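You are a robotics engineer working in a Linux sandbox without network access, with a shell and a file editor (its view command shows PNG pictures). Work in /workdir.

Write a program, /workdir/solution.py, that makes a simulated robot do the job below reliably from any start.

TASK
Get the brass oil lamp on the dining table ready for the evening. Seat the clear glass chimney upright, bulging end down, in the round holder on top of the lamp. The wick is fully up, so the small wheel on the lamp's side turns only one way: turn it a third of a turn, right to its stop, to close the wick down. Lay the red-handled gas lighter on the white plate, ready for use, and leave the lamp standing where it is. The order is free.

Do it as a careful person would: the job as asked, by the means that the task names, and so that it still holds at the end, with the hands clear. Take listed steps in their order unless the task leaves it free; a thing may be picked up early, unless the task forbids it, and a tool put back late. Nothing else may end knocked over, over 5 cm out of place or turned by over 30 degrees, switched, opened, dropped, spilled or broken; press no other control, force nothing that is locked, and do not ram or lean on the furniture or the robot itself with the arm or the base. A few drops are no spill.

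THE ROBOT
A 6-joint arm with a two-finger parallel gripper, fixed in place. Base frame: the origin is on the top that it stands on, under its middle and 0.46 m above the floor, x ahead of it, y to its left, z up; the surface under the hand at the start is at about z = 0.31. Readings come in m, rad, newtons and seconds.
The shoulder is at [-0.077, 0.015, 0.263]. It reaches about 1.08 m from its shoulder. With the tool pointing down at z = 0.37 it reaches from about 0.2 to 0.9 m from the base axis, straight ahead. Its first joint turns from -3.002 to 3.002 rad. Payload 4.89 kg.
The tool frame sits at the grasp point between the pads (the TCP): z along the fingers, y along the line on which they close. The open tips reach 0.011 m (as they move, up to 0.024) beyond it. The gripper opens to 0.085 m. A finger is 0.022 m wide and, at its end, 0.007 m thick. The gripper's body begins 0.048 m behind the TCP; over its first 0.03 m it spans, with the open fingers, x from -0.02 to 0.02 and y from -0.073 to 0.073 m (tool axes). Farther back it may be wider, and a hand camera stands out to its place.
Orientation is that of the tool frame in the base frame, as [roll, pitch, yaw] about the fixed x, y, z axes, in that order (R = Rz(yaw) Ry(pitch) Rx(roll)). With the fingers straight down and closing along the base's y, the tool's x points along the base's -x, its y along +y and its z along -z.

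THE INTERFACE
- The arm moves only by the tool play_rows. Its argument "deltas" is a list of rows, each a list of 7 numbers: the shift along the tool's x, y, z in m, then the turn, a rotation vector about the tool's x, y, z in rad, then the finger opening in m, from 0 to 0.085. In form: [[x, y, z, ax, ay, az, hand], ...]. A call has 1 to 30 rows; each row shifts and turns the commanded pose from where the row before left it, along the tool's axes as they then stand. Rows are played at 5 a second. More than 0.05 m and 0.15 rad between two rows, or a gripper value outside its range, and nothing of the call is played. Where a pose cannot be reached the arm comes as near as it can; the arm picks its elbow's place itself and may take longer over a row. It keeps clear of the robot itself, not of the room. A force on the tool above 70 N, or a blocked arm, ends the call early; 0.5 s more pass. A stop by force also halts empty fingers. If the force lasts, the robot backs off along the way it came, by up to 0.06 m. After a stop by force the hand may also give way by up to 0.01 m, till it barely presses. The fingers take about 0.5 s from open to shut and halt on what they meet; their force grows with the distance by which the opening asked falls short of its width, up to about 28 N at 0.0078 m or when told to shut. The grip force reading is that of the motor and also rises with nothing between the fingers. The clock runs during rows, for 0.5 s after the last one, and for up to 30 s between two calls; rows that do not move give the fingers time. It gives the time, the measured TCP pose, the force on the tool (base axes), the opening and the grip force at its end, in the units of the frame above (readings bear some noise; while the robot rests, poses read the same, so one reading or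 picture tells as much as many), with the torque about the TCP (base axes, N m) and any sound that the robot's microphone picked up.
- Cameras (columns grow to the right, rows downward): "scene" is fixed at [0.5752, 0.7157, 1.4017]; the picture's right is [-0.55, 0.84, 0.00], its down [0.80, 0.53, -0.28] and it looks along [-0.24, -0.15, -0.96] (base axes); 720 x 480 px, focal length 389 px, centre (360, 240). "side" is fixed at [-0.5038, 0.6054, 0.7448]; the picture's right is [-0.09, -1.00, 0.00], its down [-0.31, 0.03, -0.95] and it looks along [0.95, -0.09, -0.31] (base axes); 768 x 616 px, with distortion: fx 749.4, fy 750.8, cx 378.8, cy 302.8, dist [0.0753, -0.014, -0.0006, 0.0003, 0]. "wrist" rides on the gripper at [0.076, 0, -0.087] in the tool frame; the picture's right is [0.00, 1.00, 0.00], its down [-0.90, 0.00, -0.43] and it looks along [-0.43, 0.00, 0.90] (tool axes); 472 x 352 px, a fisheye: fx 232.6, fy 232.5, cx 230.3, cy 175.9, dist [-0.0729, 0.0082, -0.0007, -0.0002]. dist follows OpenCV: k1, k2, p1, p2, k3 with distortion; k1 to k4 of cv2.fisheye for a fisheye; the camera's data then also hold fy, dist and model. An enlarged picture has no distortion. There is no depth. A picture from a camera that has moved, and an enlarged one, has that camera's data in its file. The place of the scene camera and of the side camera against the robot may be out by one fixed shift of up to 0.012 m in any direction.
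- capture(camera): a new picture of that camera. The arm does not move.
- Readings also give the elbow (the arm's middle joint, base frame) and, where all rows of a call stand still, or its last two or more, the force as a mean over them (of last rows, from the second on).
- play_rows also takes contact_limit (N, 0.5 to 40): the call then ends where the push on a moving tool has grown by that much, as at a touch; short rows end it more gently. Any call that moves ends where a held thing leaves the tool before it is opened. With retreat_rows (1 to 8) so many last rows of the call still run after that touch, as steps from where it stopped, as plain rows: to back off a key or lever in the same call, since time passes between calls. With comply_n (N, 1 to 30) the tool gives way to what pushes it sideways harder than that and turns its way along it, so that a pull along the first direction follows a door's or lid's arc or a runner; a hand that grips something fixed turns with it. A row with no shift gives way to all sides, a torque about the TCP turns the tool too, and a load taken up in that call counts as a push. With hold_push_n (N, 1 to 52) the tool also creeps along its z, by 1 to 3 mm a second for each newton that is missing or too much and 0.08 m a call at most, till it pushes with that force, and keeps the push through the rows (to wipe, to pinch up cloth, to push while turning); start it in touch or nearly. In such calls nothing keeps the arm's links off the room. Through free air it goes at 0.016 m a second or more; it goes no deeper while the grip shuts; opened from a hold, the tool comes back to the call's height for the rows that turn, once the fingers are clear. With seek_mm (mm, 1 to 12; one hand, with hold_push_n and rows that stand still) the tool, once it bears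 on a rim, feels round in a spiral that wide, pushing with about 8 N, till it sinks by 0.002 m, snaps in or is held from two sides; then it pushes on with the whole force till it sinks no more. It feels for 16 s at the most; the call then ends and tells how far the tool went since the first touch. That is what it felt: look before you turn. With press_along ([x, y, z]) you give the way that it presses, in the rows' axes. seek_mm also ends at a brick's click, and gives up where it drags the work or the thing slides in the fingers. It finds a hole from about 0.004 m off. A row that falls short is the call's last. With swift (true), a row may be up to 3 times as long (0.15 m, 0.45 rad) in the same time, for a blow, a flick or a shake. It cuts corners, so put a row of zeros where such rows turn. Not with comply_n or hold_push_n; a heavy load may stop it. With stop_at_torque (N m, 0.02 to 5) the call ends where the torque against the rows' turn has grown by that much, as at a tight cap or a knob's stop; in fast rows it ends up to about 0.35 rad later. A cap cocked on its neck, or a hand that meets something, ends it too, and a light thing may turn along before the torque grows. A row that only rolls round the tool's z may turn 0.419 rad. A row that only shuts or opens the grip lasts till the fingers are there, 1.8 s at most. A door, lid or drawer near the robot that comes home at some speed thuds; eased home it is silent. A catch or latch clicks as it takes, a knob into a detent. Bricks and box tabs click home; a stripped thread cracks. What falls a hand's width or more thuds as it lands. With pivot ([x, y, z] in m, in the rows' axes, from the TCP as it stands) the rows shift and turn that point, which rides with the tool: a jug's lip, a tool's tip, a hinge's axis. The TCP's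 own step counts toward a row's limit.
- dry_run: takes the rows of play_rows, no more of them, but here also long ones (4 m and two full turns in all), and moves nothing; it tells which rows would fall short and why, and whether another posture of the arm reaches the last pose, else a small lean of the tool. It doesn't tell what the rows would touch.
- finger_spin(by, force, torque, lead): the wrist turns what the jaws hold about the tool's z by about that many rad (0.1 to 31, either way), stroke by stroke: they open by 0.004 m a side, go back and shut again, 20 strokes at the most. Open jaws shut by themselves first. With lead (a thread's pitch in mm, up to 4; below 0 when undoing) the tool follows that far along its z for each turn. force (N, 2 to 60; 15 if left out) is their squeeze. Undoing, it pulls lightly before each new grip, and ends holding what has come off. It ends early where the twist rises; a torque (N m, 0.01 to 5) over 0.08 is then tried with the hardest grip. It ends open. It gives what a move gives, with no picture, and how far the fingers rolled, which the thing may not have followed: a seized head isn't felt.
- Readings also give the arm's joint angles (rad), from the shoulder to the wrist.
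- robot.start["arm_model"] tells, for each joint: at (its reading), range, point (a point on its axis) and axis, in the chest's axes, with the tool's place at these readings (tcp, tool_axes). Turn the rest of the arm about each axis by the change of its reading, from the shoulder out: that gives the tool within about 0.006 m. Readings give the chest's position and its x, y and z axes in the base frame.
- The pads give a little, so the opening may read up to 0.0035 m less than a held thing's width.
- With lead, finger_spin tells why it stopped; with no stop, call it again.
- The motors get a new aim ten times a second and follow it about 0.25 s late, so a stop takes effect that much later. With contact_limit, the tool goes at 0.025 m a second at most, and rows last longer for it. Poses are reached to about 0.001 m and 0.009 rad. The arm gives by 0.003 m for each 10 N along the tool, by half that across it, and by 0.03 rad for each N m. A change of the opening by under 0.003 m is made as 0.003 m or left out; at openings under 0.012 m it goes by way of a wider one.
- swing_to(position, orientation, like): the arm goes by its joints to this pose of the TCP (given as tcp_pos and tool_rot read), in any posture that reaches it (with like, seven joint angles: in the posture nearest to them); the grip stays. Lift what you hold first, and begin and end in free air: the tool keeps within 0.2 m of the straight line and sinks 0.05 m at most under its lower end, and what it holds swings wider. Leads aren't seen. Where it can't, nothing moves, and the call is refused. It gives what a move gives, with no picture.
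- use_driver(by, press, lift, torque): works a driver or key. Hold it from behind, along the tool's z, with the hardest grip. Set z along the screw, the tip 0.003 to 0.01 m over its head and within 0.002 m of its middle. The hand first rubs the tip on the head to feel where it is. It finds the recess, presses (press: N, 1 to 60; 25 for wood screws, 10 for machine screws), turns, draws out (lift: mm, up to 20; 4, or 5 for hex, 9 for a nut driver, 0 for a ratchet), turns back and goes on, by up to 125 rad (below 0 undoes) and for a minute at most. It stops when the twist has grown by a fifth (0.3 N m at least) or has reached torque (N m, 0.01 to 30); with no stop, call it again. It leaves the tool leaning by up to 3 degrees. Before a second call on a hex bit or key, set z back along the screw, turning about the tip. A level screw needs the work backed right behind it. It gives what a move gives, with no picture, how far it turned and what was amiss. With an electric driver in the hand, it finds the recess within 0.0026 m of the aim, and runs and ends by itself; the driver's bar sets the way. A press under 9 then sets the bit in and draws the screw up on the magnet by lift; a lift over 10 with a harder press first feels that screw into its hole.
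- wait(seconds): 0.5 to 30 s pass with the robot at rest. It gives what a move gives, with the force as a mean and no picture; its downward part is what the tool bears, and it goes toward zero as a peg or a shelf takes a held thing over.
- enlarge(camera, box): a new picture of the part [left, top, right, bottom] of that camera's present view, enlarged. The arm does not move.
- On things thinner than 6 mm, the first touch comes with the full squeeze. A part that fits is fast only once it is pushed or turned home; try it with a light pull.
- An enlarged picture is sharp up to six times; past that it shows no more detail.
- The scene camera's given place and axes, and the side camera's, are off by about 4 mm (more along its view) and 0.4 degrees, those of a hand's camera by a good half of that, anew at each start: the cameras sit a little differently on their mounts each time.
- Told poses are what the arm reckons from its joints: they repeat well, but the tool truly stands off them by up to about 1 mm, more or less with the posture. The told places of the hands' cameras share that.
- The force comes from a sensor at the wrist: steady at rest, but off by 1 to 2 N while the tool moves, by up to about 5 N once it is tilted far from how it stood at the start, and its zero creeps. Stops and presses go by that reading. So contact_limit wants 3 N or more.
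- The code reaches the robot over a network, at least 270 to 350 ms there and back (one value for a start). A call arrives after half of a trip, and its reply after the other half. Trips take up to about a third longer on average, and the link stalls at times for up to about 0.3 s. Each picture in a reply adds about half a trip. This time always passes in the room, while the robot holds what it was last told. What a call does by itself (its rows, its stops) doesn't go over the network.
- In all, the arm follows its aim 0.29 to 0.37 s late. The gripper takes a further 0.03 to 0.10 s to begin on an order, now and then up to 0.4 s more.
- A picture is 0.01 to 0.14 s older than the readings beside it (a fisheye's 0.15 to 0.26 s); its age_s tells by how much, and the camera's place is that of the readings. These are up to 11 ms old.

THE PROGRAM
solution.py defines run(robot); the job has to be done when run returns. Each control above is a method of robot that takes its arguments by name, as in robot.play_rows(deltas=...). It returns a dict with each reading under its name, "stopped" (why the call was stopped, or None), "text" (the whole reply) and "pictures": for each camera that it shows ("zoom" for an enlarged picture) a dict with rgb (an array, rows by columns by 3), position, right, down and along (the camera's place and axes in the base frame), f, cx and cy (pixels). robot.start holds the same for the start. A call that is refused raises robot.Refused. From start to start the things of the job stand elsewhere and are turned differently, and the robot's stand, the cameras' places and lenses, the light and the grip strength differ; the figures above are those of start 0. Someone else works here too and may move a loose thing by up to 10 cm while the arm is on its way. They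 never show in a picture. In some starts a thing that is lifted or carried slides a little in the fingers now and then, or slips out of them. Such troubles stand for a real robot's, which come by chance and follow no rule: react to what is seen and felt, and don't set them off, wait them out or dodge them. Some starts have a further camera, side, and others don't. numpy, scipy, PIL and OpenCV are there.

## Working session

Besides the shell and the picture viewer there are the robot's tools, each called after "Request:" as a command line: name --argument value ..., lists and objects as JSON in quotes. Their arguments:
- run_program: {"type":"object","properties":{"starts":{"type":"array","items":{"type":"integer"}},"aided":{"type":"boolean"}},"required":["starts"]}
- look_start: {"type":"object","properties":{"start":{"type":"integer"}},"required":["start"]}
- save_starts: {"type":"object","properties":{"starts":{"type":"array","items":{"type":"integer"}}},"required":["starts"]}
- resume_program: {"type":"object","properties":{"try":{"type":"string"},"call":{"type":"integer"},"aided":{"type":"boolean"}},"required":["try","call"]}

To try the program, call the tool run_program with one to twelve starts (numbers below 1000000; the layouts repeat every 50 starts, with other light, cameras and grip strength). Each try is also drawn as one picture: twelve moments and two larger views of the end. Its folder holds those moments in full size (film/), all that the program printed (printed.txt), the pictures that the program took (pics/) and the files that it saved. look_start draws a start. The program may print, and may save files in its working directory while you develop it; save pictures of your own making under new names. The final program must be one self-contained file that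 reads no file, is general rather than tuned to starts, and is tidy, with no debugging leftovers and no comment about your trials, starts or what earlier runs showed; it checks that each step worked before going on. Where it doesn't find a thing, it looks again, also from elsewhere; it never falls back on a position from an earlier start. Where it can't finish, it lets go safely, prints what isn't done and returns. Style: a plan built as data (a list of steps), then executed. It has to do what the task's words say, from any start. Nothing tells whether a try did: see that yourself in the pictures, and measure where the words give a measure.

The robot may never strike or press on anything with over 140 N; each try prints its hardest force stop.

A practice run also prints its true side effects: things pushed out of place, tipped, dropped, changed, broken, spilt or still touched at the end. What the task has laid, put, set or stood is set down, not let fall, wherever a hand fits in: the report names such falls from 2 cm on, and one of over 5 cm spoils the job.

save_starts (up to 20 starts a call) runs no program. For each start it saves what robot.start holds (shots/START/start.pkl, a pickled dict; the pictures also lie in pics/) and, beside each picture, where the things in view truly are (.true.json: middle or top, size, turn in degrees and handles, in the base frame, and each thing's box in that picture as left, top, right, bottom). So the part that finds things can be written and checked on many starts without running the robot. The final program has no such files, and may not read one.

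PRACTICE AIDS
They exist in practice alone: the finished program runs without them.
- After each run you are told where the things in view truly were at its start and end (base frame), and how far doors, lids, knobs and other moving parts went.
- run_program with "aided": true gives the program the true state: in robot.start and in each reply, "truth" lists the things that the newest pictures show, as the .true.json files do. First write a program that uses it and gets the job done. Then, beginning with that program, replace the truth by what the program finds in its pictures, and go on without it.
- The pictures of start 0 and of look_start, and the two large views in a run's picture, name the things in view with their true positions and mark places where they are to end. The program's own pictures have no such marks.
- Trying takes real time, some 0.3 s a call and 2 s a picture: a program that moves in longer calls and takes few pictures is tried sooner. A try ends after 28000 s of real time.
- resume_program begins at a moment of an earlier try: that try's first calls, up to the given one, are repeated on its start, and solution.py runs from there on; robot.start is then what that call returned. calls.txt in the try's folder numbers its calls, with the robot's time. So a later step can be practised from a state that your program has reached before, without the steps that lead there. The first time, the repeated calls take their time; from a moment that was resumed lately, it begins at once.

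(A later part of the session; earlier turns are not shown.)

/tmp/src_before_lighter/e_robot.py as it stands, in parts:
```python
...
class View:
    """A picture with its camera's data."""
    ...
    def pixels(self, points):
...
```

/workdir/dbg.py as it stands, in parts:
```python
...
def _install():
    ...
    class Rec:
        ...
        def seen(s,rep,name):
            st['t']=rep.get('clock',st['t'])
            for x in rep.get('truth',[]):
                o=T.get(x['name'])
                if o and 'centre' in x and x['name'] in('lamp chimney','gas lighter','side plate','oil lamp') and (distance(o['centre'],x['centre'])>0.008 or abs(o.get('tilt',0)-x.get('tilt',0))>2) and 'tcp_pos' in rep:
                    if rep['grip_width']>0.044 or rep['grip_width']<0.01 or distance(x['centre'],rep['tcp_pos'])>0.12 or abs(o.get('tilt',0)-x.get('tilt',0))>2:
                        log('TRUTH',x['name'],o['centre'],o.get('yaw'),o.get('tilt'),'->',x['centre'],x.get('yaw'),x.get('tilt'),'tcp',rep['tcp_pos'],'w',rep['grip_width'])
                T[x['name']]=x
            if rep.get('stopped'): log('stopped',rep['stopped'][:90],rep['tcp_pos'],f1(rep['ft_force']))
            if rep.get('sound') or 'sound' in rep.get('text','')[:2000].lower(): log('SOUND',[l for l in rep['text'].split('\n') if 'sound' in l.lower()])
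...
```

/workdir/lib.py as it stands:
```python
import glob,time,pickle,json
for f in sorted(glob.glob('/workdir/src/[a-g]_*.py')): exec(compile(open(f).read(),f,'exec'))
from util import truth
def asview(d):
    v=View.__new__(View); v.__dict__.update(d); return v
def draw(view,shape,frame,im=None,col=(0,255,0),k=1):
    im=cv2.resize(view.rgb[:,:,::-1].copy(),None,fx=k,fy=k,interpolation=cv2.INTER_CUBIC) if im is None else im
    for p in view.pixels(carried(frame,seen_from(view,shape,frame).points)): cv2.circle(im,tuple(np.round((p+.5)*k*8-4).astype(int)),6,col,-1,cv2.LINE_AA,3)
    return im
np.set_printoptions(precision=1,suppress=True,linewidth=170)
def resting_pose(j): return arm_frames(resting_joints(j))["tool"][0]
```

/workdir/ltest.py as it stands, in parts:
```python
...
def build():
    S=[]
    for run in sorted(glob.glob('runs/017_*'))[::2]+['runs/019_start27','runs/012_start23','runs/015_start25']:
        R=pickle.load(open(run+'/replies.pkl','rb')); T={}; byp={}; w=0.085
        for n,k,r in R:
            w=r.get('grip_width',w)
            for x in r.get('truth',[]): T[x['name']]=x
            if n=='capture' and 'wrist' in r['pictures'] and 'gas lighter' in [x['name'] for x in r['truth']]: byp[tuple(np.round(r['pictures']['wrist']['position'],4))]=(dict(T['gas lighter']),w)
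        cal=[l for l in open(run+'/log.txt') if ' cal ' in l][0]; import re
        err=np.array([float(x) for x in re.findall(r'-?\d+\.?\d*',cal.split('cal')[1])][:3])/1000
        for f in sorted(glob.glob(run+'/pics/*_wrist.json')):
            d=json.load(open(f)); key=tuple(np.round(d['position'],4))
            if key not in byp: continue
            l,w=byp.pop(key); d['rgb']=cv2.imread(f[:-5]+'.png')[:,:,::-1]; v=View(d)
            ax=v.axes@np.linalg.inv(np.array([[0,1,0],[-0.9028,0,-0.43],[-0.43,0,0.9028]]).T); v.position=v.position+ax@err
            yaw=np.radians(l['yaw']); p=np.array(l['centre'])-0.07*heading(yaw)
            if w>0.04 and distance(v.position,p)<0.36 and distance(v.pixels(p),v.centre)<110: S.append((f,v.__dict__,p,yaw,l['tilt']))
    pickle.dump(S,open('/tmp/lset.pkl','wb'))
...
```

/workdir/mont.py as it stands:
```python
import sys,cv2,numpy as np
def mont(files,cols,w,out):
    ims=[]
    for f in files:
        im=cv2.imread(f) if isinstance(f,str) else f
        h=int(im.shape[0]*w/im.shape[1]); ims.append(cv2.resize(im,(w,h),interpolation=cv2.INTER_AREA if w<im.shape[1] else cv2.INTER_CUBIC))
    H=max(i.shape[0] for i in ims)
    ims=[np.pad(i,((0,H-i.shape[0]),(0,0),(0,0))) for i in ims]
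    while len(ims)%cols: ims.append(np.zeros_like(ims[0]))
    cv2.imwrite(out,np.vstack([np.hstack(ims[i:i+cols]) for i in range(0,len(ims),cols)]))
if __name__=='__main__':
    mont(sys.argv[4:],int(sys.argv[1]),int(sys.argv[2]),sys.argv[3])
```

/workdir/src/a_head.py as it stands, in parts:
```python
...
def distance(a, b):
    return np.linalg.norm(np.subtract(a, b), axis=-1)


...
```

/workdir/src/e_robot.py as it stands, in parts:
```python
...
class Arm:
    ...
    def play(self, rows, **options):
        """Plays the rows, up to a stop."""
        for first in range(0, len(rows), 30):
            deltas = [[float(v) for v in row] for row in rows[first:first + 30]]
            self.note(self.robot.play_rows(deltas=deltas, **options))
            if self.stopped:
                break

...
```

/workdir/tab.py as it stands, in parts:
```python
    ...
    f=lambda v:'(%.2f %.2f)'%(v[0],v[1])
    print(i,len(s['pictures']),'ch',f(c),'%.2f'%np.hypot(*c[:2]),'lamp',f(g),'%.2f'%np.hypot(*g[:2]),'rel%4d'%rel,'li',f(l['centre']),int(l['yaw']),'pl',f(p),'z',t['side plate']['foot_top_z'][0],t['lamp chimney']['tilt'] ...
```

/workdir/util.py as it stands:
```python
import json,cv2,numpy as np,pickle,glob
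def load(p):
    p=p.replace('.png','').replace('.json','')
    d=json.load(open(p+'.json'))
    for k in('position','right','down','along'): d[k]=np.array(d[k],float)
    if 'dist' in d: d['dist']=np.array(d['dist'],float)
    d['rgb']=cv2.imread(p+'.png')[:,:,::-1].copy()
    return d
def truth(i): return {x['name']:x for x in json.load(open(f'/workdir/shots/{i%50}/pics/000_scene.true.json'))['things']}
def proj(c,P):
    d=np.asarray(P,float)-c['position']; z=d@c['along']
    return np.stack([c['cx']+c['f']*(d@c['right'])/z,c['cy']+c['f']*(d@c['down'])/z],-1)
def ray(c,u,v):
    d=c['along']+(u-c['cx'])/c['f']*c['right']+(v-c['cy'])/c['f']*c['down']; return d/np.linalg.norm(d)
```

Request:
run_program --starts '[86,88,91,96,21,44]' --aided true

```text
start 86: the program ran to its end; ended at 379 s after 182 calls; force stops 0; side effects: none; picture: runs/020_start86/film.png
truly, at the start (base frame, m): lamp chimney middle [0.671, 0.742, 0.4], turned 122.0 degrees; oil lamp gallery top [0.256, 0.518, 0.404], turned -157.0 degrees; wick wheel middle [0.199, 0.494, 0.408], turned to 120.0 degrees (shut 0.0, open 120.0); gas lighter middle [0.315, 0.707, 0.324], turned 46.0 degrees; side plate middle [0.022, 0.532, 0.322], turned -63.0 degrees; oil lamp middle [0.256, 0.518, 0.363], turned -157.0 degrees
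truly, at the end (base frame, m): lamp chimney middle [0.671, 0.742, 0.4], turned 122.0 degrees; oil lamp gallery top [0.256, 0.518, 0.404], turned -157.0 degrees; wick wheel middle [0.199, 0.494, 0.408], turned to 120.0 degrees (shut 0.0, open 120.0); gas lighter middle [0.025, 0.556, 0.342], turned 80.0 degrees; side plate middle [0.021, 0.532, 0.322], turned -66.0 degrees; lighter trigger middle [-0.001, 0.518, 0.343], slid to -0.0 (shut 0.0, open 0.006); oil lamp middle [0.256, 0.518, 0.363], turned -157.0 degrees
truly, parts that move: wick wheel turns from 0 (shut) to 120 (open) degrees: 120 at the start, 120 to 120 on the way, 120 at the end; lighter trigger slides from 0 (shut) to 6 (open) mm: -0 at the start, -0 to -0 on the way, -0 at the end
dropping at 0.083 from the plate
Trouble in 'lighter 0': dropped on purpose
dropping at 0.154 from the plate
Trouble in 'lighter 1': dropped on purpose
dropping at 0.078 from the plate
Trouble in 'lighter 2': dropped on purpose
dropping at 0.032 from the plate
Trouble in 'lighter 3': dropped on purpose
The lamp is ready.

start 88: the program ran to its end; ended at 483 s after 256 calls; force stops 0; side effects: gas lighter was let fall 5 cm into its place; picture: runs/020_start88/film.png
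truly, at the start (base frame, m): lamp chimney middle [0.744, 0.649, 0.4], turned 48.0 degrees; oil lamp gallery top [0.482, 0.582, 0.404], turned -126.0 degrees; wick wheel middle [0.446, 0.531, 0.408], turned to 120.0 degrees (shut 0.0, open 120.0); gas lighter middle [0.229, 0.728, 0.324], turned -158.0 degrees; side plate middle [0.162, 0.445, 0.322], turned -139.0 degrees; oil lamp middle [0.482, 0.582, 0.363], turned -126.0 degrees
truly, at the end (base frame, m): lamp chimney middle [0.744, 0.649, 0.4], turned 48.0 degrees; oil lamp gallery top [0.482, 0.582, 0.404], turned -126.0 degrees; wick wheel middle [0.446, 0.531, 0.408], turned to 120.0 degrees (shut 0.0, open 120.0); gas lighter middle [0.162, 0.415, 0.342], turned -90.0 degrees; side plate middle [0.161, 0.444, 0.322], turned -140.0 degrees; lighter trigger middle [0.144, 0.456, 0.343], slid to -0.0 (shut 0.0, open 0.006)
truly, parts that move: wick wheel turns from 0 (shut) to 120 (open) degrees: 120 at the start, 120 to 120 on the way, 120 at the end; lighter trigger slides from 0 (shut) to 6 (open) mm: -0 at the start, -0 to -0 on the way, -0 at the end
Trouble in 'lighter 0': the arm was stopped: stopped in row 5: the held thing left the tool; the commanded pose is now the measured one
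Trouble in 'lighter 0': the arm was stopped: stopped in row 5: the held thing left the tool; the commanded pose is now the measured one
dropping at 0.138 from the plate
Trouble in 'lighter 0': dropped on purpose
Trouble in 'lighter 1': the lighter isn't seen where it was
dropping at 0.063 from the plate
Trouble in 'lighter 1': dropped on purpose
dropping at 0.042 from the plate
Trouble in 'lighter 2': dropped on purpose
Trouble in 'lighter 2': the lighter isn't seen where it was
Trouble in 'lighter 3': the lighter isn't seen where it was
dropping at 0.136 from the plate
Trouble in 'lighter 3': dropped on purpose
The lamp is ready.

start 91: the program ran to its end; ended at 401 s after 209 calls; force stops 0; side effects: lighter was dropped, not set down; gas lighter was let fall 8 cm into its place; picture: runs/020_start91/film.png
truly, at the start (base frame, m): lamp chimney middle [0.531, 0.738, 0.4], turned 118.0 degrees; oil lamp gallery top [0.436, 0.563, 0.404], turned -87.0 degrees; wick wheel middle [0.439, 0.501, 0.408], turned to 120.0 degrees (shut 0.0, open 120.0); gas lighter middle [0.194, 0.688, 0.324], turned 147.0 degrees; side plate middle [0.109, 0.455, 0.322], turned 89.0 degrees
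truly, at the end (base frame, m): lamp chimney middle [0.531, 0.738, 0.4], turned 118.0 degrees; oil lamp gallery top [0.436, 0.563, 0.404], turned -87.0 degrees; wick wheel middle [0.439, 0.501, 0.408], turned to 120.0 degrees (shut 0.0, open 120.0); gas lighter middle [0.129, 0.467, 0.342], turned 40.0 degrees; side plate middle [0.11, 0.452, 0.322], turned 91.0 degrees; lighter trigger middle [0.109, 0.427, 0.343], slid to -0.0 (shut 0.0, open 0.006)
truly, parts that move: wick wheel turns from 0 (shut) to 120 (open) degrees: 120 at the start, 120 to 120 on the way, 120 at the end; lighter trigger slides from 0 (shut) to 6 (open) mm: -0 at the start, -0 to -0 on the way, -0 at the end
dropping at 0.11 from the plate
Trouble in 'lighter 0': dropped on purpose
dropping at 0.102 from the plate
Trouble in 'lighter 1': dropped on purpose
Trouble in 'lighter 1': the lighter isn't seen where it was
Trouble in 'lighter 1': the arm was stopped: stopped in row 8: the held thing left the tool; the commanded pose is now the measured one
dropping at 0.113 from the plate
Trouble in 'lighter 2': dropped on purpose
dropping at 0.038 from the plate
Trouble in 'lighter 3': dropped on purpose
The lamp is ready.

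start 96: the program ran to its end; ended at 436 s after 228 calls; force stops 0; side effects: none; picture: runs/020_start96/film.png
truly, at the start (base frame, m): lamp chimney middle [0.708, 0.421, 0.4], turned 63.0 degrees; oil lamp gallery top [0.578, 0.511, 0.404], turned -148.0 degrees; wick wheel middle [0.526, 0.477, 0.408], turned to 120.0 degrees (shut 0.0, open 120.0); gas lighter middle [0.326, 0.74, 0.324], turned -1.0 degrees; side plate middle [0.242, 0.425, 0.322], turned -3.0 degrees
truly, at the end (base frame, m): lamp chimney middle [0.708, 0.421, 0.4], turned 63.0 degrees; oil lamp gallery top [0.578, 0.511, 0.404], turned -148.0 degrees; wick wheel middle [0.526, 0.477, 0.408], turned to 120.0 degrees (shut 0.0, open 120.0); gas lighter middle [0.224, 0.443, 0.342], turned 130.0 degrees; side plate middle [0.241, 0.425, 0.322], turned -6.0 degrees; lighter trigger middle [0.265, 0.423, 0.343], slid to -0.0 (shut 0.0, open 0.006)
truly, parts that move: wick wheel turns from 0 (shut) to 120 (open) degrees: 120 at the start, 120 to 120 on the way, 120 at the end; lighter trigger slides from 0 (shut) to 6 (open) mm: -0 at the start, -0 to -0 on the way, -0 at the end
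dropping at 0.075 from the plate
Trouble in 'lighter 0': dropped on purpose
Trouble in 'lighter 1': the lighter isn't seen where it was
dropping at 0.037 from the plate
Trouble in 'lighter 1': dropped on purpose
Trouble in 'lighter 1': the arm was stopped: stopped in row 5: the held thing left the tool; the commanded pose is now the measured one
Trouble in 'lighter 1': the arm was stopped: stopped in row 5: the held thing left the tool; the commanded pose is now the measured one
dropping at 0.076 from the plate
Trouble in 'lighter 2': dropped on purpose
Trouble in 'lighter 2': the lighter isn't seen where it was
Trouble in 'lighter 3': the lighter isn't seen where it was
dropping at 0.102 from the plate
Trouble in 'lighter 3': dropped on purpose
Not done: lighter 1

start 21: the program ran to its end; ended at 436 s after 260 calls; force stops 0; side effects: lighter was dropped, not set down; gas lighter was let fall 8 cm into its place; picture: runs/020_start21/film.png
truly, at the start (base frame, m): lamp chimney middle [0.196, -0.863, 0.4], turned 149.0 degrees; oil lamp gallery top [0.378, -0.318, 0.404], turned 77.0 degrees; wick wheel middle [0.392, -0.258, 0.408], turned to 120.0 degrees (shut 0.0, open 120.0); gas lighter middle [0.554, -0.441, 0.324], turned 13.0 degrees; side plate middle [0.547, -0.103, 0.322], turned -8.0 degrees
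truly, at the end (base frame, m): lamp chimney middle [0.196, -0.863, 0.4], turned 149.0 degrees; oil lamp gallery top [0.378, -0.318, 0.404], turned 77.0 degrees; wick wheel middle [0.392, -0.258, 0.408], turned to 120.0 degrees (shut 0.0, open 120.0); gas lighter middle [0.599, -0.051, 0.338], turned 17.0 degrees; side plate middle [0.546, -0.102, 0.322], turned -8.0 degrees; lighter trigger middle [0.555, -0.046, 0.342], slid to -0.0 (shut 0.0, open 0.006); oil lamp middle [0.378, -0.318, 0.363], turned 77.0 degrees
truly, parts that move: wick wheel turns from 0 (shut) to 120 (open) degrees: 120 at the start, 120 to 120 on the way, 120 at the end; lighter trigger slides from 0 (shut) to 6 (open) mm: -0 at the start, -0 to -0 on the way, -0 at the end
dropping at 0.049 from the plate
Trouble in 'lighter 0': dropped on purpose
Trouble in 'lighter 0': the fingers did not close on the lighter
Trouble in 'lighter 0': the fingers did not close on the lighter
Trouble in 'lighter 0': the fingers did not close on the lighter
Trouble in 'lighter 1': the fingers did not close on the lighter
Trouble in 'lighter 1': the fingers did not close on the lighter
Trouble in 'lighter 1': the fingers did not close on the lighter
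Trouble in 'lighter 1': the fingers did not close on the lighter
Trouble in 'lighter 2': the fingers did not close on the lighter
Trouble in 'lighter 2': the fingers did not close on the lighter
Trouble in 'lighter 2': the fingers did not close on the lighter
Trouble in 'lighter 2': the fingers did not close on the lighter
Trouble in 'lighter 3': the fingers did not close on the lighter
Trouble in 'lighter 3': the fingers did not close on the lighter
Trouble in 'lighter 3': the fingers did not close on the lighter
Trouble in 'lighter 3': the fingers did not close on the lighter
Not done: lighter 0
Not done: lighter 1
Not done: lighter 2
Not done: lighter 3

start 44: the program ran to its end; ended at 394 s after 206 calls; force stops 0; side effects: lighter was dropped, not set down; gas lighter was let fall 8 cm into its place; picture: runs/020_start44/film.png
truly, at the start (base frame, m): lamp chimney middle [0.568, 0.277, 0.4], turned 125.0 degrees; oil lamp gallery top [0.504, 0.463, 0.404], turned -129.0 degrees; wick wheel middle [0.465, 0.414, 0.408], turned to 120.0 degrees (shut 0.0, open 120.0); gas lighter middle [0.761, 0.447, 0.324], turned -94.0 degrees; side plate middle [0.435, 0.783, 0.322], turned 96.0 degrees; oil lamp middle [0.504, 0.463, 0.363], turned -129.0 degrees
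truly, at the end (base frame, m): lamp chimney middle [0.568, 0.277, 0.4], turned 125.0 degrees; oil lamp gallery top [0.504, 0.463, 0.404], turned -129.0 degrees; wick wheel middle [0.465, 0.414, 0.408], turned to 120.0 degrees (shut 0.0, open 120.0); gas lighter middle [0.432, 0.758, 0.342], turned -91.0 degrees; side plate middle [0.435, 0.783, 0.322], turned 96.0 degrees; oil lamp middle [0.504, 0.463, 0.363], turned -129.0 degrees
truly, parts that move: wick wheel turns from 0 (shut) to 120 (open) degrees: 120 at the start, 120 to 120 on the way, 120 at the end; lighter trigger slides from 0 (shut) to 6 (open) mm: -0 at the start, -0 to -0 on the way, -0 at the end
dropping at 0.042 from the plate
Trouble in 'lighter 0': dropped on purpose
Trouble in 'lighter 1': the lighter isn't seen where it was
dropping at 0.035 from the plate
Trouble in 'lighter 1': dropped on purpose
dropping at 0.051 from the plate
Trouble in 'lighter 2': dropped on purpose
dropping at 0.05 from the plate
Trouble in 'lighter 3': dropped on purpose
Trouble in 'lighter 3': the lighter isn't seen where it was
The lamp is ready.
```

```bash
cd /workdir && for s in 91 44; do echo "== $s"; grep "TRUTH\|touch\|PRINT\|grip" runs/020_start$s/log.txt | tail -14 | cut -c1-175; done; echo == 21; grep "TRUTH\|touch\|PRINT\|grip\|stopped\|lighter" runs/020_start21/log.txt | sed -n 6,26p | cut -c1-175
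```

```text
== 91
 267.5 #139 TRUTH gas lighter [0.187, 0.535, 0.427] -24.0 78 -> [0.188, 0.556, 0.321] -41.0 90 tcp [0.1112, 0.5664, 0.4453] w 0.0605
 269.4 #140 PRINT Trouble in 'lighter 2': dropped on purpose
 295.9 #155 grip lighter 0.0281
 308.1 #160 touch lighter 1.3 [ 1.  -0.5  1. ]
 334.5 #176 grip lighter 0.0281
 341.8 #179 TRUTH gas lighter [0.127, 0.434, 0.379] -41.0 90 -> [0.152, 0.467, 0.438] 42.0 70 tcp [0.0873, 0.4125, 0.4473] w 0.0281
 341.8 #179 PRINT dropping at 0.038 from the plate
 343.8 #180 TRUTH gas lighter [0.152, 0.467, 0.438] 42.0 70 -> [0.172, 0.487, 0.338] 40.0 87 tcp [0.0873, 0.4126, 0.4474] w 0.0605
 345.8 #181 PRINT Trouble in 'lighter 3': dropped on purpose
 376.6 #197 TRUTH gas lighter [0.172, 0.487, 0.338] 40.0 87 -> [0.172, 0.486, 0.339] 39.0 90 tcp [0.1113, 0.4367, 0.3502] w 0.0281
 376.6 #197 grip lighter 0.0281
 388.4 #202 touch lighter 2.0 [ 0.4 -0.6  0.7]
 390.2 #203 TRUTH gas lighter [0.128, 0.467, 0.351] 40.0 90 -> [0.129, 0.467, 0.342] 40.0 90 tcp [0.0678, 0.4166, 0.3626] w 0.046
 401.3 #209 PRINT The lamp is ready.
== 44
 234.7 #122 PRINT dropping at 0.051 from the plate
 236.6 #123 TRUTH gas lighter [0.437, 0.763, 0.427] -79.0 21 -> [0.456, 0.762, 0.342] -81.0 89 tcp [0.4243, 0.8321, 0.4468] w 0.06
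 239.0 #124 PRINT Trouble in 'lighter 2': dropped on purpose
 266.9 #139 grip lighter 0.028
 279.9 #144 touch lighter -11.5 [-0.5  0.3  0.6]
 307.8 #160 grip lighter 0.028
 312.1 #162 TRUTH gas lighter [0.44, 0.759, 0.381] -81.0 90 -> [0.455, 0.757, 0.424] -94.0 105 tcp [0.4628, 0.8306, 0.4319] w 0.028
 312.1 #162 PRINT dropping at 0.05 from the plate
 314.2 #163 TRUTH gas lighter [0.455, 0.757, 0.424] -94.0 105 -> [0.46, 0.754, 0.342] -91.0 89 tcp [0.4628, 0.8306, 0.4318] w 0.0604
 316.2 #164 PRINT Trouble in 'lighter 3': dropped on purpose
 337.4 #178 PRINT Trouble in 'lighter 3': the lighter isn't seen where it was
 364.9 #193 grip lighter 0.028
 378.1 #198 touch lighter -9.8 [-0.6  0.5  0.6]
 393.6 #206 PRINT The lamp is ready.
== 21
  43.3 #23 grip lighter 0.022
  49.0 #25 TRUTH gas lighter [0.554, -0.441, 0.364] 12.0 1 -> [0.584, -0.052, 0.446] 2.0 18 tcp [0.502, -0.0513, 0.4555] w 0.022
  50.1 #26 PRINT dropping at 0.049 from the plate
  52.4 #27 TRUTH gas lighter [0.586, -0.054, 0.447] 2.0 19 -> [0.598, -0.053, 0.339] 14.0 75 tcp [0.5041, -0.0522, 0.4565] w 0.0603
  54.3 #28 PRINT Trouble in 'lighter 0': dropped on purpose
  60.1 #31 == lighter 0 7
  67.2 #36 spot wrist lighter 0.50 [532.5 -69.2 322. ] err [2.4 0.8]
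  67.2 #38 plan_lighter [ 0.  57.3  0. ]
  73.6 #41 spot wrist lighter 0.44 [530.8 -70.2 322. ] err [ 0.7 -0.2]
  80.7 #43 PRINT Trouble in 'lighter 0': the fingers did not close on the lighter
  86.5 #46 == lighter 0 7
  92.1 #51 spot wrist lighter 0.50 [532.6 -70.2 322. ] err [1.6 0.7]
  92.1 #53 plan_lighter [ 0.  57.3  0. ]
  98.2 #56 spot wrist lighter 0.44 [531.2 -70.7 322. ] err [0.1 0.2]
 106.2 #59 PRINT Trouble in 'lighter 0': the fingers did not close on the lighter
 111.9 #62 == lighter 0 7
 117.5 #67 spot wrist lighter 0.50 [533.3 -69.6 322. ] err [2.2 0.3]
 117.5 #69 plan_lighter [ 0.  57.3  0. ]
 123.8 #72 spot wrist lighter 0.44 [531.7 -70.7 322. ] err [ 0.6 -0.8]
 132.0 #75 PRINT Trouble in 'lighter 0': the fingers did not close on the lighter
 137.8 #78 == lighter 1 7
```

```bash
cd /workdir && python3 - <<'E'
import pickle
from lib import *
from mont import mont
R=pickle.load(open('runs/020_start21/replies.pkl','rb'))
k=0
for i,(n,kw,r) in enumerate(R):
    if n=='play_rows' and kw['deltas'][0][-1]==0 and len(kw['deltas'])==3 and k<6:
        k+=1; print(i+1,r['tcp_pos'],r['grip_width'],r['ft_force'],[(x['centre'],x.get('yaw'),x.get('tilt'),x.get('foot_top_z')) for x in r['truth'] if 'lighter' in x['name']])
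ims=[]
for f in sorted(glob.glob('runs/020_start21/pics/*_wrist.json')):
    d=json.load(open(f)); d['rgb']=cv2.imread(f[:-5]+'.png')[:,:,::-1]; v=View(d); c=np.array([0.56,-0.065,0.33]); p=v.pixels(c); n=int(f[-14:-11])
    if distance(v.position,c)<0.35 and n>30 and distance(p,v.centre)<150:
        im=cv2.resize(cv2.getRectSubPix(v.rgb[:,:,::-1].copy(),(260,260),tuple(float(x) for x in p)),(480,480),interpolation=cv2.INTER_CUBIC)
        cv2.putText(im,str(n),(5,25),0,0.9,(0,255,255),2); ims.append(im)
mont(ims[:3],3,480,'m.png')
E
```

```text
23 [0.4751, -0.4577, 0.3368] 0.022 [-0.2, -0.2, 0.0] [([0.554, -0.44, 0.324], 12.0, 1, [0.31, 0.338]), ([0.514, -0.449, 0.343], None, None, None)]
28 [0.5041, -0.0522, 0.4564] 0.0 [-0.9, 0.5, 0.2] [([0.598, -0.053, 0.339], 14.0, 75, [0.323, 0.355]), ([0.554, -0.046, 0.343], None, None, None)]
43 [0.5204, -0.0733, 0.3486] 0.0323 [0.1, -0.4, 2.8] [([0.599, -0.054, 0.339], 14.0, 76, [0.323, 0.354]), ([0.554, -0.046, 0.343], None, None, None)]
59 [0.5197, -0.0731, 0.3479] 0.0323 [0.4, -0.2, 0.5] [([0.599, -0.053, 0.339], 14.0, 75, [0.322, 0.355]), ([0.555, -0.046, 0.343], None, None, None)]
75 [0.5205, -0.0732, 0.3487] 0.0323 [0.0, 0.3, -0.2] [([0.599, -0.053, 0.339], 14.0, 75, [0.323, 0.355]), ([0.554, -0.046, 0.343], None, None, None)]
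90 [0.521, -0.0732, 0.3482] 0.0323 [0.4, -0.5, 0.2] [([0.599, -0.053, 0.339], 15.0, 75, [0.322, 0.355]), ([0.555, -0.046, 0.343], None, None, None)]
```

View /workdir/m.png

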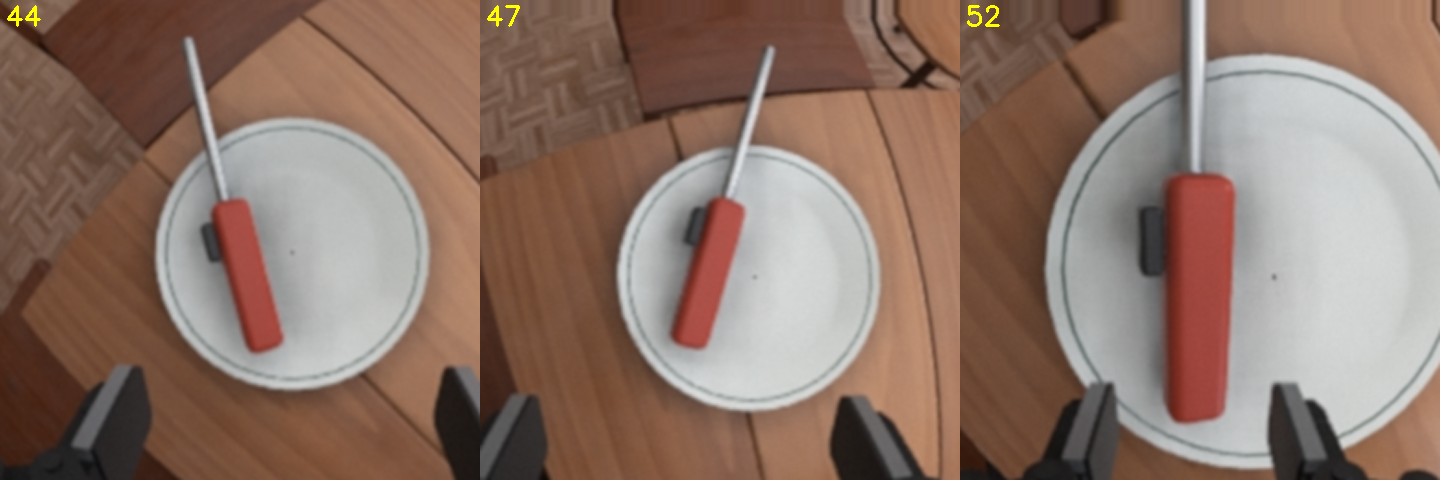

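```bash
cd /workdir && wc -l src/*.py && cat src/g_job.py
```

```text
   98 src/a_head.py
  116 src/b_arm.py
  118 src/c_things.py
  297 src/d_plan.py
  130 src/e_robot.py
  341 src/f_see.py
  515 src/g_job.py
 1615 total
# ---------------------------------------------------------------- keeping track of the things

@dataclass(frozen=True)
class Kind:
    """How a thing is looked for."""
    middle: float           # height of its middle
    away: float             # distance of a look from above
    step: float             # spacing of the places that are tried
    sure: float             # least score of a sighting
    closer: object = None   # finder for an enlarged picture


KINDS = {
    "lamp": Kind(0.1, 0.21, 0.006, 0.3, find_lamp),
    "plate": Kind(0.02, 0.31, 0.008, 0.27),
    "lighter": Kind(0.011, 0.31, 0.008, 0.27),
    "chimney": Kind(0.1, 0.28, 0.0035, 0.37, find_chimney),
}
NEARBY = 0.13


def rough_sightings(camera, view, name, places):
    step = KINDS[name].step
    if name == "lighter":
        return [find_lighter(view, places, step)]
    chimney = chimney_from_above if camera == "scene" else chimney_outline
    return find_round(view, {"lamp": lamp_round, "plate": plate_outline, "chimney": chimney}[name], places, step, 4)


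@dataclass
class Load:
    """A thing in the hand."""
    name: str
    hold: np.ndarray    # its frame in the tool frame

    def balls(self):
        return carried_balls(self.hold, chimney_balls() if self.name == "chimney" else lighter_balls())


class Worker:
    """The arm with what it knows of the table: it looks, moves, takes and lets go."""

    def __init__(self, robot):
        self.arm = Arm(robot)
        self.layout = Layout()
        self.load = None
        self.doubted = {}

    def go(self, goal, without=()):
        """Moves to a tool pose along a clear way."""
        how = dict(without=without)
        if self.load:
            stays_upright = all(is_upright(tool @ self.load.hold) for tool in (self.arm.tool, goal))
            how.update(held=self.load.balls(), level=self.load.name == "chimney" and stays_upright)
        opening = max(self.arm.opening, self.arm.width)
        self.arm.follow(plan_way(self.layout, self.arm.tool, goal, opening, **how))

    def go_look(self, target, away, **how):
        """Points the hand camera at a target, with the fingers out of its way."""
        self.go(view_pose(self.layout, target, away, self.arm.joints, **how))
        self.arm.fingers(OPEN)

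    def spot(self, camera, view, name, patches, doubt=0.0):
        """A sighting of a thing among the patches of places, or None; its score may be `doubt` short of sure."""
        kind, layout, likely = KINDS[name], self.layout, []
        found = [s for places in patches for s in rough_sightings(camera, view, name, layout.grounded(name, places))]
        for sighting in ranked(found)[:3]:
            if kind.closer and sighting.score > 0.18:
                close = self.arm.enlarge(camera, ball_points(sighting.place + kind.middle * UP, 0.09))
                sighting = kind.closer(close, layout.grounded(name, grid(sighting.place, 0.018, 0.002)), 0.002)
            if sighting.score >= kind.sure:
                return sighting
            if sighting.score >= kind.sure - doubt:
                likely.append(sighting)
        return most_like(likely) if likely else None

    def look(self, name, camera="wrist", around=None):
        """Looks for a thing at and near the place where it was, or near the given one."""
        places = grid(self.layout.place(name) if around is None else around, NEARBY, KINDS[name].step)
        return self.spot(camera, self.arm.capture(camera), name, [places])

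    def look_all_over(self, name, view, doubt=0.0):
        return self.spot("scene", view, name, [self.layout.places(0.75, KINDS[name].step)], doubt)

    def look_down(self, name, place, unlike=()):
        """Looks for a thing from above a place, and notes where it is if it shows."""
        self.go_look(place + KINDS[name].middle * UP, KINDS[name].away, unlike=unlike)
        sighting = self.look(name, around=place)
        if sighting:
            self.layout.put(name, sighting.frame)
        return sighting

    def far_looks(self, name, doubt=0.08):
        """What the cameras show of a thing, if only faintly, with the arm at one lookout after another."""
        layout, lookouts = self.layout, self.layout.places(0.5, 0.22, inside=0.12)
        first = layout.middle if layout.place(name) is None else layout.place(name)
        yield self.look_all_over(name, self.arm.capture("scene"), doubt)
        for below in lookouts[np.argsort(distance(lookouts, first))]:
            with suppress(Trouble):
                self.go_look(below, 0.42)
            patches = [grid(centre, 0.11, KINDS[name].step) for centre in grid(below, 0.22, 0.15)]
            yield from (self.spot("wrist", self.arm.capture("wrist"), name, patches, doubt),
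                        self.look_all_over(name, self.arm.capture("scene"), doubt))

    def search(self, name):
        """Looks for a thing all over the table till a look from above bears a sighting out."""
        tried = []
        for guess in filter(None, self.far_looks(name)):
            if all(distance(guess.place, place) > 0.03 for place in tried):
                tried.append(guess.place)
                with suppress(Trouble):
                    sighting = self.look_down(name, self.layout.grounded(name, guess.place))
                    if sighting:
                        return sighting
        raise Trouble(f"the {name} is nowhere to be seen")

    def locate(self, name, unlike=()):
        """Measures with the hand camera, from straight above, where a thing is now."""
        for _ in range(3):
            expected = self.layout.place(name)
            sighting = self.look_down(name, expected, unlike)
            if not sighting:
                unlike = [*unlike, self.arm.tool]
                self.search(name)
            elif distance(sighting.place, expected) < 0.04:
                return sighting
        raise Trouble(f"the {name} can't be made out from above")

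    def confirm(self, name, seen_there):
        """Gives up the attempt if a thing isn't seen at its place, unless a look from above cleared that doubt."""
        place, doubted = self.layout.place(name), self.doubted.get(name)
        if not seen_there and (doubted is None or distance(doubted, place) > 0.005):
            self.doubted[name] = place
            raise Trouble(f"the {name} isn't seen where it was")

    def reach(self, poses, what, short=0.0):
        """Brings the open fingers round a thing, stopping at a touch; they may stop `short` of the last pose."""
        arm = self.arm
        if arm.feel(poses, step=0.005, contact_limit=5):
            if distance(arm.tool[:3, 3], poses[-1][:3, 3]) > short:
                raise Trouble(f"the fingers met something on the way to the {what}")
            arm.follow([backed_off(arm.tool, 0.002)])
        else:
            arm.follow(poses[-1:])

    def grip(self, width, what):
        self.arm.fingers(0.0)
        if abs(self.arm.width - width) > 0.006:
            raise Trouble(f"the fingers did not close on the {what}")

    def take(self, name, frame, width):
        """Shuts the fingers on the thing at this frame."""
        self.grip(width, name)
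        self.load = Load(name, np.linalg.inv(self.arm.tool) @ frame)
        setattr(self.layout, name, None)

    def lower(self, down, beyond):
        """Lowers what is held by feel, at most `beyond` the pose `down`; gives the height of the touch over it."""
        arm = self.arm
        arm.follow([shifted(down, 0.035 * UP)], step=0.012)
        touched = arm.feel([shifted(down, -beyond * UP)], step=0.002, contact_limit=3.5)
        if arm.width < 0.01:
            raise Trouble(f"the {self.load.name} slipped out of the fingers")
        return arm.tool[2, 3] - down[2, 3] if touched else None

    def release(self):
        """Opens the fingers as wide as they were and draws them back."""
        arm = self.arm
        if self.load:
            self.layout.put(self.load.name, arm.tool @ self.load.hold)
            self.load = None
        arm.fingers(arm.last_open)
        outs = np.array([backed_off(arm.tool, 0.06), backed_off(arm.tool, 0.04), shifted(arm.tool, 0.05 * UP)])
        for out in outs[ease(outs, self.layout, arm.opening, tips=False) > 0][:1]:
            arm.feel([out], step=0.015)

    def let_go(self):
        """After a trouble: sets what is still held down on the bare table, and frees the hand."""
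        arm = self.arm
        arm.rest(1.0)
        for posture in (arm.joints, resting_joints(arm.joints)):
            if not self.load or arm.width < 0.01:
                break
            with suppress(Trouble):
                self.go(plan_set_down(self.layout, arm.tool, self.load.balls(), posture))
            fall = height_over_table(carried_balls(arm.tool, self.load.balls())) + 0.03
            if arm.feel([shifted(arm.tool, -fall * UP)], contact_limit=3.5):
                break
        if self.layout.edge is not None:
            self.release()


# ---------------------------------------------------------------- the job's actions and checks

PROBE = 0.2
PAST_STOP = 0.22
STOP_TORQUE = 0.09


class Job(Worker):

    def __init__(self, robot):
        super().__init__(robot)
        self.lamp_in_scene = None
        self.closing = 1
        self.wound = 0.0

    def survey(self):
        """Finds the table's edge and the things in the scene picture, and searches for those it doesn't show."""
        view = self.arm.capture("scene")
        self.layout.edge = find_table_edge(view)
        self.layout.middle = view.position + view.axes[:, 2] * (TABLE_Z - view.position[2]) / view.axes[2, 2]
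        sightings = {name: self.look_all_over(name, view) for name in KINDS}
        for name, sighting in sightings.items():
            if sighting:
                self.layout.put(name, sighting.frame)
        self.lamp_in_scene = sightings["lamp"] and sightings["lamp"].place
        for name, sighting in sightings.items():
            if not sighting:
                self.search(name)

    def calibrate(self):
        """Learns how the cameras sit from two looks at the lamp, with the hand turned differently."""
        arm, layout = self.arm, self.layout
        tools, rows, values = [], [0.1 * np.eye(5)[2:]], [np.zeros(3)]
        for _ in range(2):
            values.append(self.locate("lamp", unlike=tools).place - TABLE_Z * UP)
            rows.append(np.hstack([np.eye(3)[:, :2], -arm.tool[:3, :3]]))
            tools.append(arm.tool)
        solved, residual = np.linalg.lstsq(np.vstack(rows), np.concatenate(values), rcond=None)[:2]
        if np.sqrt(residual.sum()) > 0.004:
            raise Trouble("two looks at the lamp disagree")
        arm.wrist_error = arm.wrist_error + solved[2:]
        layout.lamp = on_table(solved[:2])
        if self.lamp_in_scene is not None and distance(layout.lamp[:2], self.lamp_in_scene[:2]) < 0.03:
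            arm.scene_error = layout.lamp - self.lamp_in_scene
            normal, offset = layout.edge
            layout.edge = normal, offset + normal @ arm.scene_error[:2]
            for name in ("plate", "lighter", "chimney"):
                setattr(layout, name, layout.grounded(name, layout.place(name) + arm.scene_error))

    def locate_lamp(self):
        """Measures the lamp anew, unless the chimney stands on it and hides it."""
        if self.layout.chimney is None or not on_lamp(self.layout.chimney):
            self.locate("lamp")

    def see_chimney_stand(self):
        """Notes where the chimney, the tallest thing in the arm's way, stands now, if a camera shows it clearly."""
        for camera in ("scene", "wrist"):
            sighting = self.look("chimney", camera)
            if sighting and sighting.score > 0.45:
                self.layout.put("chimney", sighting.frame)
                return True
        return False

    def wheel_torque(self):
        """The mean torque on the hand about the wheel's axis, in the closing sense."""
        arm, readings = self.arm, []
        for _ in range(4):
            arm.rest(0.5)
            readings.append(arm.torque + np.cross(arm.tool[:3, 3] - self.layout.wheel(), arm.force))
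        return self.closing * np.mean(readings, 0) @ heading(self.layout.wheel_yaw)

    def wind_wheel(self):
        """Turns the wheel stroke by stroke, a little more than its travel, and feels that it is at its stop."""
        arm = self.arm
        slant, side, middle, longest = plan_wheel(self.layout, arm.joints)
        roll = 0.0

        def arc(first, last):
            return [wheel_grip(self.layout, slant, side, middle + by) for by in np.linspace(first, last, 7)]

        def stroke(length, feel):
            """Turns the wheel by `length` and, if it is to feel, tells whether the wheel held back."""
            nonlocal roll
            end = self.closing * length / 2
            arm.follow(arc(roll, -end))
            self.grip(2 * WHEEL_RADIUS, "wheel")
            arm.follow(arc(-end, end), twist=0.06)
            roll, gripped = end, feel and self.wheel_torque()
            arm.fingers(WHEEL_OPENING)
            return feel and self.wheel_torque() - gripped > STOP_TORQUE

        arm.fingers(WHEEL_OPENING)
        self.go(backed_off(arc(0, 0)[0], 0.05), without=["wheel"])
        self.reach(arc(0, 0)[:1], "wheel")
        if not self.wound:
            if all(stroke(PROBE, True) for _ in range(3)):
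                self.closing = -self.closing
                raise Trouble("the wheel doesn't turn this way")
            self.wound = PROBE
        held_back = False
        while not held_back:
            left = max(WHEEL_TRAVEL + PAST_STOP - self.wound, PROBE)
            strokes = np.ceil(left / longest)
            held_back = stroke(left / strokes, strokes == 1)
            self.wound += left / strokes
            if not held_back and self.wound > 1.4 * WHEEL_TRAVEL:
                raise Trouble("the wheel's stop isn't felt")
        arm.follow(arc(roll, 0))
        self.release()

    def take_lighter(self):
        arm, layout = self.arm, self.layout
        pitch, side, roll = plan_lighter(layout, arm.joints)
        frame = lighter_frame(layout.lighter, layout.lighter_yaw)
        grip = frame @ handle_grip(pitch, side, roll)
        arm.fingers(LIGHTER_OPENING)
        self.go(backed_off(grip, 0.07))
        sighting = self.look("lighter")
        off = sighting and np.linalg.inv(frame) @ sighting.frame
        self.confirm("lighter", sighting and abs(off[0, 3]) < 0.012 and abs(off[1, 3]) < 0.006 and off[0, 0] > 0.994)
        self.reach([grip], "lighter", short=0.012)
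        self.take("lighter", frame, (HANDLE_WIDE + HANDLE_TALL) / 2)
        self.load.hold = np.linalg.inv(handle_grip(pitch, side))
        arm.follow([shifted(grip, 0.04 * UP)], step=0.015)

    def lay_lighter(self):
        arm, layout = self.arm, self.layout
        for _ in range(3):
            over, down = plan_plate(layout, np.linalg.inv(self.load.hold), arm.joints)
            self.go(over)
            if still_at(arm.capture("wrist"), plate_outline, layout.plate, 0.09):
                break
            sighting = self.look("plate") or self.look("plate", "scene")
            self.confirm("plate", sighting)
            if not sighting or distance(sighting.place, layout.plate) < 0.01:
                break
            layout.put("plate", sighting.frame)
        else:
            raise Trouble("the plate doesn't stay in its place")
        height = self.lower(down, 0.02)
        if height is not None and height > 0.008:
            arm.feel([down], step=0.002, contact_limit=6)
        if height is None or arm.tool[2, 3] - down[2, 3] > 0.015:
            arm.follow([over])
            raise Trouble("the lighter doesn't come to rest on the plate")
        self.release()

    def check_lighter(self):
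        self.locate("plate")
        sighting = self.look("lighter") or self.locate("lighter")
        self.layout.put("lighter", sighting.frame)
        if distance(carried(sighting.frame, [LIGHTER_MIDDLE, 0, 0])[:2], self.layout.plate[:2]) > 0.03:
            raise Trouble("the lighter doesn't lie in the middle of the plate")

    def see_chimney_lie(self):
        """Notes how the chimney lies, if it is seen fallen over and a look from close by bears that out."""
        def seen(camera, around, within):
            return find_lying_chimney(self.arm.capture(camera), grid(on_table(around), within, 0.005), 0.005)

        for camera, within in (("wrist", 0.17), ("scene", 0.35)):
            sighting = seen(camera, self.layout.chimney, within)
            if sighting.score > 0.33:
                middle = carried(sighting.frame, CHIMNEY_TALL / 2 * UP)
                self.go_look(middle, 0.26)
                sighting = seen("wrist", middle, 0.09)
                if sighting.score > 0.4:
                    self.layout.put("chimney", sighting.frame)
                    return True
        return False

    def right_chimney(self):
        """Looks whether the chimney has fallen over and, if so, stands it up again."""
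        arm, layout = self.arm, self.layout
        for _ in range(4):
            self.go_look(layout.chimney + 0.05 * UP, 0.35)
            if self.see_chimney_stand() or not self.see_chimney_lie():
                return
            (before, grip, lifted), width, down = plan_righting(layout, arm.joints)
            arm.fingers(width + FINGER_ROOM)
            self.go(before)
            self.reach([grip], "chimney", short=0.006)
            self.take("chimney", layout.fallen, width)
            arm.follow([lifted], step=0.015)
            self.go(shifted(down, OVER_SEAT * UP))
            if self.lower(down, 0.015) is None:
                raise Trouble("the chimney doesn't come to rest on the table")
            self.release()
        raise Trouble("the chimney can't be stood up")

    def take_chimney(self):
        arm, layout = self.arm, self.layout
        arm.fingers(OPEN)
        for _ in range(4):
            expected = layout.chimney
            lean, yaw = plan_chimney(layout)
            self.go(before_neck(neck_grip(expected, yaw, lean)))
            sighting = self.look("chimney")
            layout.put("chimney", (sighting or self.search("chimney")).frame)
            if sighting and distance(layout.chimney, expected) < 0.012:
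                break
        else:
            raise Trouble("the chimney can't be made out from close by")
        foot = layout.chimney
        grip = neck_grip(foot, yaw, lean)
        self.reach([backed_off(grip, 0.045), grip], "chimney")
        self.take("chimney", upright(foot, yaw)[0], 2 * NECK_RADIUS)
        arm.follow(neck_lift(grip, foot), step=0.02)
        self.measure_hold()
        if np.linalg.inv(self.load.hold)[2, 3] > NECK_GRIP + 0.022:
            raise Trouble("the chimney has slid too far down in the fingers")

    def measure_hold(self):
        """Sees how the chimney sits in the fingers now."""
        frame = self.arm.tool @ self.load.hold
        points = np.vstack([ball_points(CHIMNEY_TALL * UP, 0.027), ball_points(0.04 * UP, 0.055)])
        sighting = find_held_chimney(self.arm.enlarge("wrist", carried(frame, points)), frame)
        if sighting.score < 0.35:
            raise Trouble("the chimney can't be made out in the hand")
        self.load.hold = np.linalg.inv(self.arm.tool) @ sighting.frame

    def seat_chimney(self):
        arm, layout = self.arm, self.layout
        for _ in range(6):
            self.go(shifted(plan_seat(layout, self.load.hold, arm.joints), OVER_SEAT * UP))
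            self.measure_hold()
            down = plan_seat(layout, self.load.hold, arm.joints)
            over = shifted(down, OVER_SEAT * UP)
            if distance(arm.tool[:3, 3], over[:3, 3]) > 0.005:
                continue
            through_glass = arm.enlarge("wrist", ball_points(layout.seat(), 0.06))
            self.confirm("lamp", still_at(through_glass, lamp_round, layout.lamp, 0.15))
            arm.follow([over])
            height = self.lower(down, 0.007)
            if height is not None and height < 0.005:
                self.release()
                return
            arm.follow([shifted(arm.tool, (over[2, 3] - arm.tool[2, 3]) * UP)], step=0.012)
        raise Trouble("the chimney doesn't go down into the holder")

    def check_chimney(self):
        seat = self.layout.seat()
        self.go_look(seat + 0.09 * UP, 0.27, wanted=unit(0.55 * heading(bearing(seat)) - UP))
        view = self.arm.enlarge("wrist", ball_points(seat + 0.095 * UP, 0.1))
        frame = facing(view, seat)[0]
        sighting = settle(view, chimney_outline, frame, [SHIFT_X, SHIFT_Y, SHIFT_Z, TIP_X, TIP_Y], 0.003)
        if sighting.score < 0.3 or distance(sighting.place, seat) > 0.007 or sighting.frame[2, 2] < np.cos(0.07):
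            raise Trouble("the chimney doesn't stand upright in the holder")

    def park(self):
        self.go(arm_frames(resting_joints(self.arm.joints))["tool"][0])


# ---------------------------------------------------------------- the plan

@dataclass(frozen=True)
class Step:
    aim: str
    actions: list           # (method of Job, its arguments ...), in order; each checks its own work
    check: object = None    # method of Job that looks at the result, after the step and again at the end
    remedy: object = None   # method of Job that goes first in every attempt after the first
    basic: bool = False     # no later step can do without it

    def attempt_actions(self, again):
        first = [(self.remedy,)] if again and self.remedy else []
        return [*first, *self.actions, *([(self.check,)] if self.check else [])]


PLAN = [
    Step("find the things on the table", [(Job.survey,)], basic=True),
    Step("measure the lamp and the cameras", [(Job.calibrate,)], basic=True),
    Step("turn the wick wheel to its stop",
         [(Job.locate_lamp,), (Job.see_chimney_stand,), (Job.wind_wheel,)]),
    Step("lay the lighter on the plate",
         [(Job.locate, "plate"), (Job.locate, "lighter"), (Job.see_chimney_stand,),
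          (Job.take_lighter,), (Job.lay_lighter,)],
         check=Job.check_lighter),
    Step("seat the chimney in the holder",
         [(Job.locate_lamp,), (Job.take_chimney,), (Job.seat_chimney,)],
         check=Job.check_chimney, remedy=Job.right_chimney),
]
ATTEMPTS, ROUNDS = 4, 2


def attempt(job, aim, actions):
    """Runs the actions and tells whether they worked; after a trouble the hand is left empty and free."""
    troubles = (Trouble, job.arm.robot.Refused)
    try:
        for action, *arguments in actions:
            action(job, *arguments)
        return True
    except troubles as trouble:
        print(f"Trouble in '{aim}': {trouble}")
    with suppress(*troubles):
        job.let_go()
    return False


def execute(job, plan):
    """Works through the plan, then once more through what failed or no longer holds; gives the steps not done."""
    done = []
    for later in range(ROUNDS):
        for step in plan:
            if step in done:
                continue
            if any(attempt(job, step.aim, step.attempt_actions(later or again)) for again in range(ATTEMPTS)):
                done.append(step)
            elif step.basic:
                return [step for step in plan if step not in done]
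        done = [step for step in reversed(done) if not step.check or attempt(job, step.aim, [(step.check,)])]
        if len(done) == len(plan):
            break
    return [step for step in plan if step not in done]


def run(robot):
    job = Job(robot)
    undone = execute(job, PLAN)
    if job.layout.edge is not None:
        attempt(job, "take the hand clear", [(Job.park,)])
    for step in undone:
        print(f"Not done: {step.aim}")
    if not undone:
        print("The lamp is ready.")
```

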